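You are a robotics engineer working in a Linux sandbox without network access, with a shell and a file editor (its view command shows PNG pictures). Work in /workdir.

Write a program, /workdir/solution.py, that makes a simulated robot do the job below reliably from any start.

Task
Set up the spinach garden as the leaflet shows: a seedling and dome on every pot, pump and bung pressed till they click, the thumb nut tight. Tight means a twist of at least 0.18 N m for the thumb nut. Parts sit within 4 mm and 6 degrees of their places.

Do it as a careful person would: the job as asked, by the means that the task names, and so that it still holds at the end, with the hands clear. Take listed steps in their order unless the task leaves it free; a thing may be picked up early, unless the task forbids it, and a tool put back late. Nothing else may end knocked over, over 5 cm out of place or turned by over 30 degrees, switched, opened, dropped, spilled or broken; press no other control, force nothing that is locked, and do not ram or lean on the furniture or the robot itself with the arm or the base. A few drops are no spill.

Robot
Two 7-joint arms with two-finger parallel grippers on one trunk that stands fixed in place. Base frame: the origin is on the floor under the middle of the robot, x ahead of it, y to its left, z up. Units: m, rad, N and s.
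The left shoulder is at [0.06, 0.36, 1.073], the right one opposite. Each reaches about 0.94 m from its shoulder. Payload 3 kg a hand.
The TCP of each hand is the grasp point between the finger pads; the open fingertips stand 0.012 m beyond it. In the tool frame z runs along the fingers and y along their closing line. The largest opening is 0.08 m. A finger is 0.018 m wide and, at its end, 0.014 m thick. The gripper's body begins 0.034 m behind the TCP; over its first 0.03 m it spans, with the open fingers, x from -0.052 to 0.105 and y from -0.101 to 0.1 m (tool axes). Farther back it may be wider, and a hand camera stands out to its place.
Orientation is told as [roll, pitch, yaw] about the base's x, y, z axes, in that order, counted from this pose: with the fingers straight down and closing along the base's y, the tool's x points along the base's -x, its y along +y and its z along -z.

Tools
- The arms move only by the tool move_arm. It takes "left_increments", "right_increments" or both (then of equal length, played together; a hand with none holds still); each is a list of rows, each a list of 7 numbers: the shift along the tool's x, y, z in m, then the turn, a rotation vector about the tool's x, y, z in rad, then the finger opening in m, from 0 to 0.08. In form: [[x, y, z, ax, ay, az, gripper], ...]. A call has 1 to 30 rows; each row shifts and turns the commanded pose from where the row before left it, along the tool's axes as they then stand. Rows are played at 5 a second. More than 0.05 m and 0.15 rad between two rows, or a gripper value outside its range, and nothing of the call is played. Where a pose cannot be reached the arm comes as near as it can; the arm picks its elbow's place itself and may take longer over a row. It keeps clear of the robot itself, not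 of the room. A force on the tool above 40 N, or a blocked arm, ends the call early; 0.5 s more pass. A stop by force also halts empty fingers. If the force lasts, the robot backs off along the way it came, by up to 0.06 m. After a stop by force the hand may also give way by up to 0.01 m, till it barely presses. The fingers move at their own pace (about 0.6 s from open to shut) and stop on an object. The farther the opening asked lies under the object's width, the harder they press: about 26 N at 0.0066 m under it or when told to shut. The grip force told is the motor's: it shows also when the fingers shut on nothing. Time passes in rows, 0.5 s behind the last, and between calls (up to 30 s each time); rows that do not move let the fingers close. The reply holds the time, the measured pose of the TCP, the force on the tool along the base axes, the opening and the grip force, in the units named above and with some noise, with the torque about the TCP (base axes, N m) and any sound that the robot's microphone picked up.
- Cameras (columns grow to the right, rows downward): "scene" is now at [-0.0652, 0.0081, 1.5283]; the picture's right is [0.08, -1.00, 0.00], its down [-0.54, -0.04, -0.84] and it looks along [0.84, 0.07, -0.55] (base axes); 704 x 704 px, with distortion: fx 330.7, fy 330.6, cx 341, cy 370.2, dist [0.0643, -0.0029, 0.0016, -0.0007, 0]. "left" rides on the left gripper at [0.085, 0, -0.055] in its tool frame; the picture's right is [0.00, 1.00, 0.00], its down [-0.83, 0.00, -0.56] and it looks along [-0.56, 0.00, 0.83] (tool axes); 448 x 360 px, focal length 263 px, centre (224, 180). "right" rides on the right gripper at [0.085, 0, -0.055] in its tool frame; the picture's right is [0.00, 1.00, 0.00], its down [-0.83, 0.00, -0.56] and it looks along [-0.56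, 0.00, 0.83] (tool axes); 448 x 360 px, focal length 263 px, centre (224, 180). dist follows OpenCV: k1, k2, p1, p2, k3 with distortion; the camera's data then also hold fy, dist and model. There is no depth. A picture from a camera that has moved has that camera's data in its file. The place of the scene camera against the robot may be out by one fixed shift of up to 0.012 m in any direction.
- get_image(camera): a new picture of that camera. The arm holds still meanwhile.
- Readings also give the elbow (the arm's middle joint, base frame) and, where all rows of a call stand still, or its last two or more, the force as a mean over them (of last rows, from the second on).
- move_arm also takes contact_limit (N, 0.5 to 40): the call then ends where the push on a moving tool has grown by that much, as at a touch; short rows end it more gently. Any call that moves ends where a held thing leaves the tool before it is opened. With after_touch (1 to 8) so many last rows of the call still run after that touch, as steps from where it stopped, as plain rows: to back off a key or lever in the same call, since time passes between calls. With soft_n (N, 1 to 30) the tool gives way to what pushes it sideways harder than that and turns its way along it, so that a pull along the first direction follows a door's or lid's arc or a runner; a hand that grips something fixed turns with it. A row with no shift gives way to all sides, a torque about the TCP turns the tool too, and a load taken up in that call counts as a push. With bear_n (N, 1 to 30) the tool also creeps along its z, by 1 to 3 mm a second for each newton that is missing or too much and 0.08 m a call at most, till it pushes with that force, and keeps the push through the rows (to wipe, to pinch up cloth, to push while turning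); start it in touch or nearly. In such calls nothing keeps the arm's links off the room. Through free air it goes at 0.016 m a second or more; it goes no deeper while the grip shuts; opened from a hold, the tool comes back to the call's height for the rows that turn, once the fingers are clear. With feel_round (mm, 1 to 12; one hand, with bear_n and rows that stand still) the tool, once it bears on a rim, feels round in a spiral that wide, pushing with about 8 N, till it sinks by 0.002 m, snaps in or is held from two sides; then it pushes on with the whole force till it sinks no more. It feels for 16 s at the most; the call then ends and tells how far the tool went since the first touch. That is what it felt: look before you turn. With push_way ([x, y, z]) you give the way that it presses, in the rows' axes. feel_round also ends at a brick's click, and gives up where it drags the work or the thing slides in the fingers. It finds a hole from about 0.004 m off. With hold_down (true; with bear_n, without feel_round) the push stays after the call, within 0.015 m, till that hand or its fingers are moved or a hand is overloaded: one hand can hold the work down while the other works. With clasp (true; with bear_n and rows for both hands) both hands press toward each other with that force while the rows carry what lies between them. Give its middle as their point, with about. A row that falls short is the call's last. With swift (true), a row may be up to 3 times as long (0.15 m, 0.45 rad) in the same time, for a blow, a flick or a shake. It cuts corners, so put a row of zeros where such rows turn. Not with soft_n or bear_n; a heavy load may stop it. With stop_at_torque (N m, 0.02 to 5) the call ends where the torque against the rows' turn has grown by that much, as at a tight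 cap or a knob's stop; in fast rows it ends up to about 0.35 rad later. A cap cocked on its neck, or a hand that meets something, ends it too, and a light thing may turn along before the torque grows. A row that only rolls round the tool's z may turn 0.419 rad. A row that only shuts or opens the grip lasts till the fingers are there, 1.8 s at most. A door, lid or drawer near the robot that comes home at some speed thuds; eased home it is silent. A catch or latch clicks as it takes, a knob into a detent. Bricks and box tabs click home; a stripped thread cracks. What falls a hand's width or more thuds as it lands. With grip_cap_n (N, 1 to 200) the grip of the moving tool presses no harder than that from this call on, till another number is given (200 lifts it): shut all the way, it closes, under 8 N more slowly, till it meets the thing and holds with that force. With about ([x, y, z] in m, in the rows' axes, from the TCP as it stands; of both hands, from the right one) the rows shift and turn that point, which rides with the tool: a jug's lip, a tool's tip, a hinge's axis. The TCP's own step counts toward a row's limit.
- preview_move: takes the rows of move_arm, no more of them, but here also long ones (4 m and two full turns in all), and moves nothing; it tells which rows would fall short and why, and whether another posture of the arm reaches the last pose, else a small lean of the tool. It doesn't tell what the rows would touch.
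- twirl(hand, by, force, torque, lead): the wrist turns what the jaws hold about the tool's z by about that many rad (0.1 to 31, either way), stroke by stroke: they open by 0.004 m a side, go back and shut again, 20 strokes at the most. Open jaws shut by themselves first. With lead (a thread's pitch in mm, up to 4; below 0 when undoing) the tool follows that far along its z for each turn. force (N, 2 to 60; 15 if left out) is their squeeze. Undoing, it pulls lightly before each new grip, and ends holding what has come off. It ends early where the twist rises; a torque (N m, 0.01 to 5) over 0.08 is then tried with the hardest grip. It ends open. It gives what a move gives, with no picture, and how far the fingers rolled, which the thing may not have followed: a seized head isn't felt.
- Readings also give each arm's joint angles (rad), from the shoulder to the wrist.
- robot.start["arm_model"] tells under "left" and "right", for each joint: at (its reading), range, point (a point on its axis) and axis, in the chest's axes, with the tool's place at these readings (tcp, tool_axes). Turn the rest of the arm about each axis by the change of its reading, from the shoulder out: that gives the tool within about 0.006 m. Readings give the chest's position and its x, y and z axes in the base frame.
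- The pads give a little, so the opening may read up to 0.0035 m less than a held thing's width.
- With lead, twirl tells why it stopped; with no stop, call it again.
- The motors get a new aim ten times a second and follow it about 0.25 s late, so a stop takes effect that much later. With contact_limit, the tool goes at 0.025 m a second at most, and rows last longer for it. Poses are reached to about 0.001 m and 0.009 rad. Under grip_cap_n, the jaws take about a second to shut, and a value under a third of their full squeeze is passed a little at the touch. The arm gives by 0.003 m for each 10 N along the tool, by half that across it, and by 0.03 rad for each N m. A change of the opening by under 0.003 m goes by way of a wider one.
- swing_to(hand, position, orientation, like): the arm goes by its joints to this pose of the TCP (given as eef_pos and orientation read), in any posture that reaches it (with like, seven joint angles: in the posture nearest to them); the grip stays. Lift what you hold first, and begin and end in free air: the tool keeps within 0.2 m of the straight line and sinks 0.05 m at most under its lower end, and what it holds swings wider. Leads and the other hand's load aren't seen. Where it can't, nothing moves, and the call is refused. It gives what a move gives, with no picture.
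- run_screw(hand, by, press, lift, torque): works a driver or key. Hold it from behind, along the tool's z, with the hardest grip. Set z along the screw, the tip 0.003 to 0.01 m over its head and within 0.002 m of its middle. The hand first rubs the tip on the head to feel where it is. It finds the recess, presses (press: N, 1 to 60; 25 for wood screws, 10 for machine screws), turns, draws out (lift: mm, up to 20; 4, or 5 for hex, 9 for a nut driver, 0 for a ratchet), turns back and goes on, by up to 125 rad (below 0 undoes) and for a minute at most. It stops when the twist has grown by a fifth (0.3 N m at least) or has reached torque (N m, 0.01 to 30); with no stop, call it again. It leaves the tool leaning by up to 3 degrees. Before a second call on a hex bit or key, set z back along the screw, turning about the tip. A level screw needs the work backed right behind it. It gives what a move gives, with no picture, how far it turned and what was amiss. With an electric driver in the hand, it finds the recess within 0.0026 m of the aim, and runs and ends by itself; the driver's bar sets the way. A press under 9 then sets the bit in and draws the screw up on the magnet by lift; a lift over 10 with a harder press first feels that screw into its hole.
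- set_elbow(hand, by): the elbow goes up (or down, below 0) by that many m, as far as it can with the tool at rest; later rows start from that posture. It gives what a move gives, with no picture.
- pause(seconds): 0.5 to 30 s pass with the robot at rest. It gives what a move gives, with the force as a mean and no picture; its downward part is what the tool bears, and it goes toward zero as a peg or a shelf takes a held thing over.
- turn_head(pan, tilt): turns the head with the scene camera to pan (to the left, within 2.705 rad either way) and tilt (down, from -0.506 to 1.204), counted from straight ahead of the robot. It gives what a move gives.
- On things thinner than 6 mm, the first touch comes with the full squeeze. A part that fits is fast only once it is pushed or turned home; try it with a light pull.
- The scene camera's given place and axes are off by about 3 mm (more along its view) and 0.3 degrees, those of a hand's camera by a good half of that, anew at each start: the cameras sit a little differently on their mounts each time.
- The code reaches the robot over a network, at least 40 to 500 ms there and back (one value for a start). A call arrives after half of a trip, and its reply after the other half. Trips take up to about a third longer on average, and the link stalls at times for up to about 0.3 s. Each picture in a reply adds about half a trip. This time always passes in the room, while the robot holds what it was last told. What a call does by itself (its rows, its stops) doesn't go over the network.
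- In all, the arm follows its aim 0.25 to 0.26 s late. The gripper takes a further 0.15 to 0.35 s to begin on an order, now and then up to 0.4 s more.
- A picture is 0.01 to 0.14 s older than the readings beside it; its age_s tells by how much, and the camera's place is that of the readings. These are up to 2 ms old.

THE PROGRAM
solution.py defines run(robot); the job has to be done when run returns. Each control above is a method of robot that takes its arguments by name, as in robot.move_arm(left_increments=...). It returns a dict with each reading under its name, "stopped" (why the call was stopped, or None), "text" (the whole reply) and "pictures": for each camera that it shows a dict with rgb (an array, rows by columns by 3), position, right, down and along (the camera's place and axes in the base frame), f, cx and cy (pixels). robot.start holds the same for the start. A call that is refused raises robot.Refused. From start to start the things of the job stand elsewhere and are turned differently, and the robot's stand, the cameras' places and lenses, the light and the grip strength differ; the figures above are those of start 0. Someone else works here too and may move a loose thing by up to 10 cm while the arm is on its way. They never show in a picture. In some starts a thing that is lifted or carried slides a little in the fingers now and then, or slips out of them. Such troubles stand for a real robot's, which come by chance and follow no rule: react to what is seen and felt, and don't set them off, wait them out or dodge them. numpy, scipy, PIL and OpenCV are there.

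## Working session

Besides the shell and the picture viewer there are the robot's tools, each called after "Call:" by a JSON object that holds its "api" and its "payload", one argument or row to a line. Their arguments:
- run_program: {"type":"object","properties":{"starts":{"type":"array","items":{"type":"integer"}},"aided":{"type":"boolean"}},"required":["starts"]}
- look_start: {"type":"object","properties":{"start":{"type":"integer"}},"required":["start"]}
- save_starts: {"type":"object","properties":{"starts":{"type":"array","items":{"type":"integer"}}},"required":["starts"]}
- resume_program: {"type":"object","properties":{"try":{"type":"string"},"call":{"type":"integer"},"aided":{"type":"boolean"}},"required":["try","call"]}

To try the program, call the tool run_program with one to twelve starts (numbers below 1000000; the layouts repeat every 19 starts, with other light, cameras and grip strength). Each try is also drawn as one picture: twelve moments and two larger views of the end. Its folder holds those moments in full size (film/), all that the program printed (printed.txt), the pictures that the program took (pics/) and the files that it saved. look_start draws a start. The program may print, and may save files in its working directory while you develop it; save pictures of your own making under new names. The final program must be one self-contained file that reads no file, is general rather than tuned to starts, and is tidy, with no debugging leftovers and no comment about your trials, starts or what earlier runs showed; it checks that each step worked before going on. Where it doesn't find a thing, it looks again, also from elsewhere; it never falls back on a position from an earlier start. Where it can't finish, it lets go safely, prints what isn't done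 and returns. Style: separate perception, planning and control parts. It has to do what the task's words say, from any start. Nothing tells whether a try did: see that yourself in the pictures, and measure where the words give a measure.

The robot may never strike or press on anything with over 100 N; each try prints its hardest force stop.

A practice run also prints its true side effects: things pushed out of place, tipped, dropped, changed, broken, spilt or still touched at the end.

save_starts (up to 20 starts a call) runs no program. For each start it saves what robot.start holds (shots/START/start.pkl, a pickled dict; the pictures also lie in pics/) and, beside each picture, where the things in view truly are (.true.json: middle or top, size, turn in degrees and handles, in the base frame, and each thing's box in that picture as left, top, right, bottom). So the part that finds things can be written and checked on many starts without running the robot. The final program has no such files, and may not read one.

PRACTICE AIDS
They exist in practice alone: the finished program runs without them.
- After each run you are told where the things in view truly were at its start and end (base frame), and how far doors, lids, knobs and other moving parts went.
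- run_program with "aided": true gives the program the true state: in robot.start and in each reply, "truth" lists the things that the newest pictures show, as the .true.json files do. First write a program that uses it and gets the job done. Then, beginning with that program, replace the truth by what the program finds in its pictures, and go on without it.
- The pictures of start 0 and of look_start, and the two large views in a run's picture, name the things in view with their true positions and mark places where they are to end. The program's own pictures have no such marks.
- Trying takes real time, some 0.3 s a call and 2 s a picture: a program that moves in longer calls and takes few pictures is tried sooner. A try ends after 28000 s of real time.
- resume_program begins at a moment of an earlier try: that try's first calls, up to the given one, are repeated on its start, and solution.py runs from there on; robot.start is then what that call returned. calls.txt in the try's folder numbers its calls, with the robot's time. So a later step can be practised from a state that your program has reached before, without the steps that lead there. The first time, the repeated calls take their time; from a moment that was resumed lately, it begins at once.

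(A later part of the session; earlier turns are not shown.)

```bash
cd /workdir; wc -l src/*.py; cat src/d_planning.py
```

```text
  117 src/a_geometry.py
  215 src/b_shapes.py
  401 src/c_perception.py
  511 src/d_planning.py
  131 src/e_arm.py
  575 src/f_job.py
 1950 total
# =============================================================================
# Planning
# =============================================================================

SHOULDERS = {"left": np.array([0.06, 0.36, 1.073]), "right": np.array([0.06, -0.36, 1.073])}
UPPER_ARM, FOREARM, FOREARM_KINK = 0.3266, 0.3928, 0.2116
WRIST_DEPTH, WRIST_OFFSET = 0.207, 0.088
EASY_STRETCH, FULL_STRETCH = 0.70, 0.715
TIP = 12 * MM           # from the TCP to the fingertips
FINGER_ROOM = 14 * MM   # by which the fingers open wider than a part
WAY_MARGIN = 12 * MM    # kept under hand and part on their way
MOST_LEAN = 0.8         # of a tool that takes or sets down a fallen part
SKEW = 0.45             # by which closing fingers may turn a lying part
TOPPLED, UPSIDE_DOWN = 0.7, 2.5     # tilts between which a part lies


class Posture:
    """An arm with its elbow on top and its tool at a pose, or at each of an array of places."""

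    def __init__(self, side, tool):
        fingers, base = tool.R[:, 2], tool @ (0, 0, -WRIST_DEPTH) - SHOULDERS[side]
        forearm = base * (1, 1, 0)
        for _ in range(3):
            hinge = unit(np.cross(forearm, fingers))
            wrist = base - WRIST_OFFSET * np.cross(fingers, hinge)
            stretch, ahead = np.linalg.norm(wrist, axis=-1, keepdims=True), unit(wrist * (1, 1, 0))
            fold = np.arccos(np.minimum((stretch ** 2 + FOREARM ** 2 - UPPER_ARM ** 2) / (2 * stretch * FOREARM), 1))
            slope = np.arcsin(wrist[..., 2:] / stretch) - fold - FOREARM_KINK
            forearm = np.cos(slope) * ahead + np.sin(slope) * (0, 0, 1)
        self.stretch, self.sideways = stretch[..., 0], np.cross((0, 0, 1), ahead)
        self.wrist, self.forearm = wrist + SHOULDERS[side], forearm
        self.inward = hinge if side == "right" else -hinge
        self.twist = np.arccos(np.clip((self.sideways * hinge).sum(-1), -1, 1))
        self.bend = np.arccos(forearm @ fingers)
        self.roll = wrap(np.arctan2(np.cross(hinge, tool.R[:, 1]) @ fingers, hinge @ tool.R[:, 1]) + 0.8) - 0.8

    def is_sound(self, stretch):
        """Whether the joints are within their ranges, and the wrist far from straight, where it would flip over."""
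        return (self.stretch <= stretch) & (self.twist < 1.4) & (self.bend > 0.33) & (-3.45 < self.roll) & (self.roll < 1.95)

    def wrist_points(self):
        """Points of the wrist, and of the forearm's fork that holds it from the inner side."""
        fork = self.wrist + 0.08 * self.inward
        return np.vstack([KNUCKLE + middle for middle in (self.wrist, fork, fork - 0.1 * self.forearm)])


def can_reach(side, tool):
    """Whether an arm can take a pose, with its hand clear of the wall."""
    return bool(Posture(side, tool).is_sound(FULL_STRETCH) and (tool @ hand_shape(WIDE_OPEN).hull)[:, 1].min() > WALL)


def arm_points(side, tool, opening, spare=0):
    """Points of the hand and the wrist in the frame of a tool at this pose."""
    return np.vstack([hand_points(opening, spare), tool.inverse() @ Posture(side, tool).wrist_points()])


def lean_to_reach(side, point, yaw, least=0.0, most=0.5):
    """The smallest lean ahead with which the arm reaches a point at ease."""
    for lean in np.arange(least, most, 0.025):
        if Posture(side, tool_pose(point, yaw, lean)).stretch <= EASY_STRETCH:
            return float(lean)
    return most


def viewpoint(side, target, distance, yaw=0.0, lean=0.0):
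    """Tool pose from which the hand camera has a point in its middle; leaning more if reach asks for it."""
    while True:
        camera = tool_pose((0, 0, 0), yaw, lean) @ CAMERA
        tool = tool_pose(np.asarray(target) - distance * camera.R[:, 2] - camera.p, yaw, lean)
        if yaw != 0 or lean > 0.5 or Posture(side, tool).stretch <= EASY_STRETCH:
            return tool
        lean += 0.05


class Relief:
    """Heights of the table and of all that stands on it, on a grid."""

    CORNER, CELL, CELLS = np.array([0.3, -0.8]), 2 * MM, np.array([450, 800])

    def __init__(self, things):
        self.exact = np.full(self.CELLS, TABLE)
        for shape, pose in things:
            points = pose @ shape.skin(1.4 * MM if shape.radius < 0.2 else 1.9 * MM)
            np.maximum.at(self.exact, self.cells(points), points[:, 2])
        self.padded = cv2.dilate(self.exact, np.ones((5, 5)))

    def cells(self, points):
        index = np.clip(((points[..., :2] - self.CORNER) / self.CELL).astype(int), 0, self.CELLS - 1)
        return index[..., 0], index[..., 1]

    def depths(self, points, padded=False):
        """How far each point lies under the surface; `padded` makes all things 4 mm wider each side."""
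        return (self.padded if padded else self.exact)[self.cells(points)] - points[..., 2]

    def clear_height(self, tool, body):
        """The lowest height at which a tool, with these points in its frame, is clear of everything."""
        return float(self.depths(tool.at_height(0) @ body, padded=True).max())

    def clear_heights(self, axes, body, xs, ys):
        """That height for a tool with given axes near each node of a grid."""
        points = body @ axes.T
        points = points[np.argsort(points[:, 2])]
        underside = points[np.unique(np.round(points[:, :2] / 0.008) @ (1000, 1), return_index=True)[1]]
        nodes = np.stack(np.meshgrid(xs, ys, [0.0], indexing="ij"), -1)
        return cv2.dilate(self.depths(nodes + underside, padded=True).max(-1), np.ones((3, 3)))

    def crowding(self, side, tool, opening):
        """How much of the hand would meet something at this pose, and how much would come close."""
        points = tool @ arm_points(side, tool, opening)
        return [int((self.depths(points, padded) > 0).sum()) for padded in (False, True)]

    def rest(self, shape, pose, shifts=np.zeros((1, 3))):
        """The level shifts of a part, each with the rise or drop that sets it down on the surface."""
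        points = pose @ shape.skin(shape.radius / 12)
        points = points[points[:, 2] <= np.median(points[:, 2])]
        points = points[:: max(1, len(points) // 150)]
        return np.c_[shifts[:, :2], self.depths(points + shifts[:, None] * (1, 1, 0)).max(1)]


def plan_route(side, start, goal, body, load, relief, floor):
    """Start, two corners and goal of a route that is short and low, and takes the load over clear ground.

    The hand turns between the two corners.
    """
    pitch, turn = 0.01, np.linalg.norm(tool_angles(goal) - tool_angles(start))
    xs = np.arange(0.46, 0.97, pitch)
    ys = np.arange(max(min(start.p[1], goal.p[1]) - 0.1, -0.56), max(start.p[1], goal.p[1]) + 0.1, pitch)
    x, y = np.meshgrid(xs, ys, indexing="ij")
    costs = []
    for share in np.linspace(0, 1, 2 + int(turn / 0.4)):
        axes = turning(start, goal, share)
        heights = np.maximum(relief.clear_heights(axes, body, xs, ys) + WAY_MARGIN, floor)
        cost = heights - floor + 0.03 + 1.0 * (y + (body @ axes[1]).min() < WALL)
        cost += 0.5 * ~Posture(side, Pose(np.dstack([x, y, heights]), axes)).is_sound(EASY_STRETCH + 0.005)
        if len(load) and side == "right":
            outline = load @ axes.T * (1, 1, 0)
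            cost += 0.15 * (relief.clear_heights(np.eye(3), outline, xs, ys) > TABLE + 0.03)
            cost += 0.3 * (x + outline[:, 0].mean() < TABLE_FRONT + 0.065)
        costs.append(cost)

    def leg(a, b, cost, least=0.0):
        points = a[..., None, :] + (np.arange(24)[:, None] + 0.5) / 24 * (b - a)[..., None, :]
        nodes = np.clip(np.round((points - (xs[0], ys[0])) / pitch).astype(int), 0, np.array(cost.shape) - 1)
        length = np.linalg.norm(b - a, axis=-1)
        return cost[nodes[..., 0], nodes[..., 1]].mean(-1) * np.maximum(length, least) + 4e-4 * (length > 0)

    corners = np.vstack([start.p[:2], goal.p[:2], np.dstack([x, y])[2::3, ::3].reshape(-1, 2)])
    total = (leg(corners[0], corners, costs[0])[:, None] + leg(corners, corners[1], costs[-1])
             + leg(corners[:, None], corners, np.max(costs, axis=0), 0.04 * turn))
    return corners[[0, *np.unravel_index(total.argmin(), total.shape), 1]], turn


def plan_way(side, start, goal, opening, load, relief, floor):
    """Tool poses from over the start to over the goal, above `floor` only where the points of hand and load need it."""
    route, turn = plan_route(side, start, goal, np.vstack([hand_points(opening, 8), load]), load, relief, floor)
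    poses = [start]
    for index, (a, b) in enumerate(zip(route, route[1:])):
        rows = int(np.ceil(max(np.linalg.norm(b - a) / 0.033, turn / 0.12 * (index == 1))))
        for share in np.linspace(0, 1, 4 * rows + 1)[1:]:
            poses.append(Pose([*(a + share * (b - a)), 0], turning(start, goal, np.clip(index - 1 + share, 0, 1))))
    needed, cruising, levels = [], [], np.linspace(floor, min(floor, goal.p[2]), 10)
    for pose in poses:
        stretch = Posture(side, Pose([pose.at_height(level).p for level in levels], pose.R)).stretch
        cruising.append(max(levels[stretch < EASY_STRETCH], default=levels[-1]))
        body = np.vstack([arm_points(side, pose.at_height(cruising[-1]), opening, 8), load])
        needed.append(relief.clear_height(pose, body) + WAY_MARGIN)
    heights = np.maximum(ndimage.maximum_filter1d(needed, 9), cruising)[::4]
    heights = ndimage.grey_closing(np.r_[[start.p[2]] * 3, heights, [goal.p[2]] * 3], 3)[3:-3]
    heights = np.maximum(heights, np.minimum(np.maximum.accumulate(heights), goal.p[2]))
    return [pose.at_height(height) for pose, height in zip(poses[::4], heights)]


ANY_TURN = sorted(np.arange(-15, 17) * np.pi / 16, key=abs)
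QUARTER_TURNS, HALF_TURNS, NO_TURN = [0.0, -QUARTER, QUARTER, np.pi], [0.0, np.pi], [0.0]


class Handling:
    """How a kind of part is held and set in. Lengths are given in mm.

    point: where the TCP goes, in the part's frame; width: the part's width there;
    yaw, lean: of the tool against the part; top: height that open fingers must clear;
    entry: how far over its seat the part first meets the rim of its place;
    hover: how far over its seat it is carried; play: how far off it may be and still go in;
    grips, seats: the turns of the part after which it can be held, and set in, the same way;
    squeeze: the most that the fingers may press on it, in N;
    waists: heights at which it can be held when it has fallen over; ends: those up to which it can be held lengthwise;
    wobble: the tilt from which it rights itself, in rad; 0 if it does not stand by itself.
    """

    def __init__(self, side, point, width, yaw, lean, top, entry, hover, play,
                 grips=ANY_TURN, seats=ANY_TURN, squeeze=200, waists=(), ends=(), wobble=0.0):
        self.side, self.yaw, self.lean, self.squeeze, self.wobble = side, yaw, lean, squeeze, wobble
        self.point, self.width, self.top = np.array(point) * MM, width * MM, top * MM
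        self.entry, self.hover, self.play = entry * MM, hover * MM, play * MM
        self.grips, self.seats, self.waists, self.ends = grips, seats, np.array(waists) * MM, np.array(ends) * MM
        self.opening = self.width + FINGER_ROOM


HANDLING = {
    PUMP: Handling("right", (0, 0, 43.5), 9.8, 0, 0, 44, 8, 85, 1.2, seats=HALF_TURNS,
                   waists=[25, 15], ends=[44, 30], wobble=0.5),
    DECK: Handling("left", (*DECK_HANDLE, 22), 11.4, -QUARTER, 0, 28, 10, 30, 0.8, HALF_TURNS, NO_TURN, wobble=1),
    STICK: Handling("right", (0, 0, 64.5), 18.4, 0, 0.15, 63, 50.5, 80, 0.9, waists=[65, 57, 25], ends=[63.5]),
    BUNG: Handling("right", (0, 0, 22), 33.4, 0, 0, 19, 8, 30, 0.9, waists=[22, 14, 9], ends=[19.5], wobble=0.55),
    POT: Handling("right", (0, 0, 49.3), 34.4, QUARTER, 0, 45, 32, 58, 2.0, waists=[52, 48, 19, 12], ends=[45.5], wobble=0.3),
    SEEDLING: Handling("right", (0, 0, 55.5), 24, QUARTER, 0, 70, 42, 62, 2.0, squeeze=12, waists=[46, 30, 14], wobble=0.12),
    DOME: Handling("right", (0, 0, 40), 44.2, QUARTER, 0, 50, 10, 48, 1.2, squeeze=10,
                   waists=[38, 24, 12], ends=[50.5], wobble=0.4),
    POST: Handling("right", (0, 0, 174), 17.5, 0, 0.3, 205, 50, 95, 0.9, QUARTER_TURNS, QUARTER_TURNS,
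                   waists=[168, 130, 95, 50, 15]),
    LAMP: Handling("left", (46, 0, 16), 32.1, 0, 0.1, 18, 16.5, 45, 1.2, NO_TURN, NO_TURN, wobble=1),
    NUT: Handling("right", (0, 0, 17), 28.8, 0, 0, 16, 11, 45, 1.0, waists=[17, 10, 5], ends=[16.5], wobble=0.55),
}

# Heights of the seats in the tank's frame, in mm.
PUMP_SEAT, DECK_SEAT, POST_SEAT = 8, LEDGE_HEIGHT, 26
BUNG_SEAT, STICK_SEAT, POT_SEAT = DECK_TOP - 7.8, DECK_TOP - 50.5, DECK_TOP - 32.2
SEEDLING_SEAT, DOME_SEAT, LAMP_SEAT = POT_SEAT + 3, POT_SEAT + 35.1, POST_SEAT + 175.4
NUT_SEAT = LAMP_SEAT + 18


class Step:
    """One part of the leaflet: its shape, which one of its kind, and its seat in the tank's frame."""

    def __init__(self, shape, place, height, number=0):
        self.shape, self.number, self.handling = shape, number, HANDLING[shape]
        self.seat = upright(place[0] * MM, place[1] * MM, height * MM)
        self.girth = self.handling.width if shape in (DECK, LAMP) else np.ptp(shape.hull[:, 1])
        self.name = shape.name + (f" {number + 1}" if len(TRAY_PLACES.get(shape, ())) > 1 else "")


def leaflet_steps():
    steps = [Step(PUMP, CRADLE, PUMP_SEAT), Step(DECK, (0, 0), DECK_SEAT),
             Step(STICK, STICK_HOLE, STICK_SEAT), Step(BUNG, BUNG_HOLE, BUNG_SEAT)]
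    for shape, height in ((POT, POT_SEAT), (SEEDLING, SEEDLING_SEAT), (DOME, DOME_SEAT)):
        steps += [Step(shape, hole, height, number) for number, hole in enumerate(POT_HOLES)]
    return steps + [Step(POST, SOCKET, POST_SEAT), Step(LAMP, (SOCKET[0] - LAMP_HOLE[0], 0), LAMP_SEAT),
                    Step(NUT, SOCKET, NUT_SEAT)]


class Layout:
    """Where everything is thought to be: loose parts in the base frame, fitted ones on their seats."""

    def __init__(self, steps, tank, tray, deck):
        self.tank, self.tray, self.mat = tank, tray, deck
        self.loose = {step: self.home(step) for step in steps}
        self.fitted = []

    def home(self, step):
        """Where the kit has a part laid out."""
        if step.shape is DECK:
            return self.mat
        if step.shape is LAMP:
            return (self.mat @ upright(0.152)).at_height(TABLE + LAMP_LEVEL)
        return self.tray @ upright(*np.array(TRAY_PLACES[step.shape][step.number]) * MM)

    def has(self, shape):
        return any(step.shape is shape for step in self.fitted)

    def tank_shape(self):
        return GARDEN if self.has(DECK) else TANK

    def parts(self, *but):
        """Shapes and poses of the loose parts, and of those fitted to the tank with its deck."""
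        placed = {**self.loose, **{step: self.tank @ step.seat for step in self.fitted if step.shape is not DECK}}
        return [(step.shape, pose) for step, pose in placed.items() if step not in but]

    def things(self, *but):
        return self.parts(*but) + [(self.tank_shape(), self.tank), (BARE_TRAY, self.tray)]

    def relief(self, *but, others=()):
        leaves = [(LEAVES, pose) for shape, pose in self.parts(*but) if shape is SEEDLING]
        return Relief([*self.things(*but), *leaves, (MAT, self.mat), *others])

    def spare_places(self, step):
        """Level places where a part might be set down: on the tray, the nearest to its own first, and on the table."""
        on_tray = [self.tray @ upright(x * MM, y * MM) for x in (10, 135, 203) for y in TRAY_COLUMNS]
        on_table = [self.work_place() @ upright(x, y) for x in (-0.01, 0.02, 0.18) for y in (0.0, -0.04, 0.04)]
        return sorted(on_tray, key=lambda place: apart(place, self.home(step))) + on_table

    def spots_to_search(self, step, hand):
        """Where to look for a part that has gone astray, given where the hand was when it was missed."""
        last, spots = self.loose[step].p, []
        lost = last if hand is None else hand.p
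        for spot in (lost + np.clip((last - lost) / 2, -0.04, 0.04), last, self.tank.p, self.home(step).p):
            if all(np.hypot(*(spot - other)[:2]) > 0.08 for other in spots):
                spots.append(spot)
        return spots

    def work_place(self):
        """Where the tank is worked on: square, between tray and mat, and within reach of both hands."""
        tray_edge, mat_edge = (self.tray @ (0.03, 0.137, 0))[1], (self.mat @ (-0.05, -0.135, 0))[1]
        y = min((tray_edge + mat_edge) / 2, tray_edge + 0.150)
        return upright(self.tray.p[0] + 0.03, y, TABLE, (self.tray.yaw + self.mat.yaw) / 4)

    def tank_is_astray(self):
        place = self.work_place()
        return apart(self.tank, place) > 0.04 or abs(self.tank.yaw - place.yaw) > 0.35

    def with_tank(self, place):
        other = copy.copy(self)
        other.tank = place
        return other

    def can_slide_tank(self, place, *but):
        """Whether the tank gets to a place without meeting a loose part or taking one along."""
        points = np.vstack([self.tray.p] + [pose @ step.shape.hull for step, pose in self.loose.items() if step not in but])
        return not any(TANK_BULK.fills(Pose(p, self.tank.R).inverse() @ points, 2 * MM).any()
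                       for p in np.linspace(self.tank.p, place.p, 12))

    def roomier(self, *but):
        """Layouts in which the tank has been slid out of the way: ahead, or up to the table's edge."""
        work = self.work_place()
        places = [work @ upright(0.19), work.moved(x=TABLE_FRONT + 0.08 - work.p[0])]
        return [self.with_tank(place) for place in places if apart(place, self.tank) > 0.02 and self.can_slide_tank(place, *but)]

    def tank_hold(self, goal):
        """Where the left TCP enters and where it bears to slide the tank to a place, in the tank's frame;
        and the least lean of the tool, which must not change while it holds the deck's handle."""
        if self.has(DECK):
            handle = MM * np.array([*DECK_HANDLE, DECK_TOP + 20])
            return handle, handle, max(lean_to_reach("left", tank @ handle, tank.yaw) for tank in (self.tank, goal))
        entry, bearing = (-100, -83) if goal.p[0] > self.tank.p[0] else (-40, -54)
        return MM * np.array([entry, 0, 68]), MM * np.array([bearing, 0, 68]), 0.0

    def uppermost(self):
        """The fitted parts on the deck that have nothing on them yet, and the lamp."""
        tops = {tuple(step.seat.p[:2]): step for step in self.fitted if step.shape not in (PUMP, DECK)}
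        return list(tops.values())

    def review_poses(self):
        """Poses of the right hand from which its camera sees the whole garden."""
        high = 0.08 * self.has(POST)
        return [tool_pose(self.tank @ (x, y, z + high), yaw, lean) for x, y, z, yaw, lean in (
            (-0.05, 0, 0.22, 0.0, 0.3), (0.02, -0.12, 0.26, QUARTER, 0.0), (-0.05, 0.08, 0.2, 0.0, 0.2))]

    def parking(self, side):
        """Where a hand waits, clear of the other one; from there the right camera sees the tank."""
        if side == "left":
            return tool_pose((self.mat.p[0] - 0.05, self.mat.p[1] + 0.06, TABLE + 0.25))
        return tool_pose(self.work_place().p + (0.03, -0.27, 0.29), QUARTER)


class Grasp:
    """A tool pose, the point of the part that it holds, the part's width there, and the opening that goes round it."""

    def __init__(self, tool, point, width, room=FINGER_ROOM, askew=False):
        self.tool, self.point, self.width, self.opening, self.askew = tool, point, width, width + room, askew

    def is_like(self, other, turn=0.3):
        return turn_between(self.tool, other.tool) < turn and apart(self.tool, other.tool) < 0.012


def awkwardness(side, tool, opening, relief):
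    """What speaks against a tool pose, the weightiest first: the arm cannot take it, things in the way, things close by."""
    return [False, *relief.crowding(side, tool, opening)] if can_reach(side, tool) else [True, 0, 0]


def least_awkward(costs):
    """Index of the best choice; the first and natural one may have things close by."""
    return 0 if not any(costs[0][:-1]) else costs.index(min(costs))


def slant_of(grip):
    """The lean that has to be taken from a tool to have its part upright."""
    return float(np.arctan2(grip.R[0, 2], -grip.R[2, 2]))


def is_endwise(grip):
    return abs(grip.R[1, 2]) > 0.7


def standing_grasps(how, part):
    """Grasps of a standing part: from above, or else leaning away from what is in the way."""
    point, slant = part @ how.point, part.R @ rotation(z=-part.yaw)
    for more, room, turn in itertools.product((0, 0.3, -0.3), (FINGER_ROOM, FINGER_ROOM / 2), how.grips):
        yaw = wrap(part.yaw + how.yaw + turn)
        lean = more + (lean_to_reach(how.side, point, yaw, how.lean, 0.45) if abs(yaw) < 0.8 else 0.0)
        yield Grasp(Pose(point, slant @ tool_pose(point, yaw, lean).R), how.point, how.width, room)


def closes_on(points, width):
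    """Whether the pads would close to this width on a part, given by points in the tool frame."""
    pinched = points[(np.abs(points[:, 0]) < 8 * MM) & (points[:, 2] < TIP - 3 * MM)]
    return (len(pinched) > 0 and np.ptp(pinched[:, 1]) > width - 3 * MM
            and not hand_shape(round(width + 2 * MM, 3)).fills(points[::3], 0).any())


def fallen_grasps(step, part, relief):
    """Grasps of a toppled part: across it, first those that come most from its top end, so that it can be stood up;
    then end to end; last askew, so that the closing fingers turn it."""
    how, shape, skin = step.handling, step.shape, step.shape.skin(1.4 * MM)
    toward, lies = np.arctan2(part.R[1, 2], part.R[0, 2]), part.tilt < UPSIDE_DOWN
    yaws = (toward, toward + np.pi) if lies else ANY_TURN[::2]
    tools = [tool_pose((0, 0, 0), yaw, lean) for yaw in yaws for lean in (-MOST_LEAN, -0.6, -0.3, 0.0, 0.25, 0.45)]
    tools.sort(key=lambda tool: round(tool.R[:, 2] @ part.R[:, 2], 2))
    holds = [(tool.R, z, np.abs(skin[:, 2] - min(z, how.top - 3 * MM)) < 1.5 * MM) for tool in tools for z in how.waists]
    holds += [(rotation(z=QUARTER) @ tool.R, end / 2, skin[:, 2] <= end) for tool in tools for end in how.ends if lies]
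    rooms = [(0, FINGER_ROOM), (0, FINGER_ROOM / 2)] + [(-SKEW, 1.3 * FINGER_ROOM), (SKEW, 1.3 * FINGER_ROOM)] * lies
    for (skew, room), (axes, z, between) in itertools.product(rooms, holds):
        point = np.array([0, 0, z])
        tool, waist = Pose(part @ point, rotation(z=skew) @ axes), (skin[between] - point) @ part.R.T
        width, flank = np.ptp(waist @ axes[:, 1]) + 0.5 * MM, 0 if shape.is_round else np.abs(waist[:, 2]).max()
        rise = relief.depths(tool @ hand_points(width + room)).max() + 1.5 * MM
        tool = tool.moved(z=np.clip(rise, 0, flank + 6.5 * MM))
        if closes_on(Pose(tool.p, axes).inverse() @ part @ skin, width):
            yield Grasp(tool, point, width, room, askew=skew != 0)


def plan_grasp(step, part, relief, failed=(), planned=None):
    """A grasp of a part from a side that is free, and unlike those that failed; None if it is out of reach.

    One that was planned before is kept unless another is much better.
    """
    how, choices, costs = step.handling, [], []
    for grasp in standing_grasps(how, part) if part.tilt < TOPPLED else fallen_grasps(step, part, relief):
        beyond, blocked, close = awkwardness(how.side, grasp.tool, grasp.opening, relief)
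        weight = 0.5 if planned and grasp.is_like(planned, 0.1) else 1
        choices.append(grasp)
        costs.append([beyond, sum(map(grasp.is_like, failed)), int(weight * blocked) + 3 * grasp.askew, int(weight * close)])
        if not any(costs[-1]) or not any(costs[0][:-1]):
            break
    return choices[least_awkward(costs)] if costs and not min(costs)[0] else None


def plan_clearing(step, layout, failed):
    """A place for the tank where it is less in the way of taking a part; None if moving it would not help."""
    def obstruction(one):
        relief = one.relief(step)
        grasp = plan_grasp(step, one.loose[step], relief, failed)
        return relief.crowding(step.handling.side, grasp.tool, grasp.opening)[0] if grasp else np.inf

    now = obstruction(layout) if step.handling.side == "right" else 0
    return next((other.tank for other in layout.roomier() if now and obstruction(other) < now / 2), None)


def headroom(step, part):
    """How far the open fingers must rise from their grasp to be clear of a part."""
    return step.handling.top + TIP - step.handling.point[2] + 0.03 * np.sin(part.tilt)


def squared_grip(how, point, tool, part):
    """The part's pose in the tool frame once the pads have squared it and centred this point of it."""
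    grip = tool.inverse() @ part
    if is_endwise(grip):
        across = np.sign(grip.R[1, 2]) * grip.R[:, 2]
    elif how.grips is ANY_TURN:
        across = (0, 1, 0) - grip.R[1, 2] * grip.R[:, 2]
    else:
        across = max((grip.R @ rotation(z=how.yaw + turn) @ (0, 1, 0) for turn in how.grips), key=lambda axis: axis[1])
    R = rotation(*np.cross(across, (0, 1, 0))) @ grip.R
    return Pose((grip @ point) * (1, 0, 1) - R @ point, R)


def plan_seating(how, seat, grip, opening, relief):
    """A seat's pose, turned so that the hand that holds the part has room and reach; and whether it has."""
    choices = sorted((seat @ upright(yaw=turn) for turn in how.seats),
                     key=lambda place: abs(heading(place @ grip.inverse()) - how.yaw))
    costs = [awkwardness(how.side, choice @ grip.inverse(), opening, relief) for choice in choices]
    best = least_awkward(costs)
    return choices[best], not any(costs[best][:2]) and -grip.R[2, 2] > np.cos(MOST_LEAN + 0.05)


def ways_to_rest(step, grasp, grip):
    """Standing, lying, tipped over, or as it was taken: for each way the tool's lean that has its part so,
    and the leans from which the part would settle into it."""
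    how, slant = step.handling, slant_of(grip)
    lying = np.copysign(lying_tilt(step.shape), slant) - slant
    ways = [(-slant, how.wobble)] * (how.wobble > 0) + [(lying, 0.3), (lying, 0.8)]
    for settled, wobble in ways * (not is_endwise(grip)) + [(-tool_angles(grasp.tool)[1], 0)]:
        leans = dict.fromkeys(settled - np.clip(settled, -play, play) for play in np.linspace(0, wobble, 4))
        yield settled, [lean for lean in leans if abs(lean) < MOST_LEAN + 0.05]


def plan_setting_down(step, grasp, grip, layout, failed=()):
    """Where a held part can be set down so that it gets a better grip from there: the layout that has room for it,
    and its pose as it touches down and once it has settled."""
    how, shape = step.handling, step.shape
    if how.side == "left":
        return layout, layout.home(step), layout.home(step)

    def on(spot, yaw, lean):
        R = tool_pose((0, 0, 0), yaw, lean).R @ grip.R
        return Pose(spot.p - R @ shape.middle, R).at_height(spot.p[2] - (shape.hull @ R[2]).min())

    def is_free(hold):
        return hold is not None and not any(awkwardness(how.side, hold.tool, hold.opening + 2 * MM, relief)[:2])

    choices = [(one, one.relief(step)) for one in [layout, *layout.roomier(step)]]
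    yaws = sorted(np.arange(-4, 9) * np.pi / 8, key=lambda yaw: abs(yaw - QUARTER))
    for settled, leans in ways_to_rest(step, grasp, grip):
        for (one, relief), lean, spot, yaw in itertools.product(choices, leans, layout.spare_places(step), yaws):
            place, rest = on(spot, yaw, lean), on(spot, yaw, settled)
            letting_go = Grasp(place @ grip.inverse(), None, max(step.girth, grasp.width))
            if (relief.depths(rest @ shape.hull, padded=True).max() < MM and is_free(letting_go)
                    and not any(map(letting_go.is_like, failed))):
                lies = TOPPLED < rest.tilt < UPSIDE_DOWN
                if is_free(next(fallen_grasps(step, rest, relief), None) if lies else plan_grasp(step, rest, relief)):
                    return one, place, rest
    raise Trouble("there is no room to set it down")


def next_offset(misses, play):
    """Where a hole most likely is, from where it was thought to be, given the offsets at which it was missed."""
    steps = np.arange(-12, 13) * play / 3
    grid = np.array([(x, y) for x in steps for y in steps])
    chance = (1 + (grid ** 2).sum(1) / (1.5 * play) ** 2) ** -2.0
    for miss in misses:
        chance[np.linalg.norm(grid - miss, axis=1) < play] *= 0.1
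    within = np.linalg.norm(grid[:, None] - grid, axis=2) < 0.8 * play
    return grid[np.argmax(within @ chance)]
```

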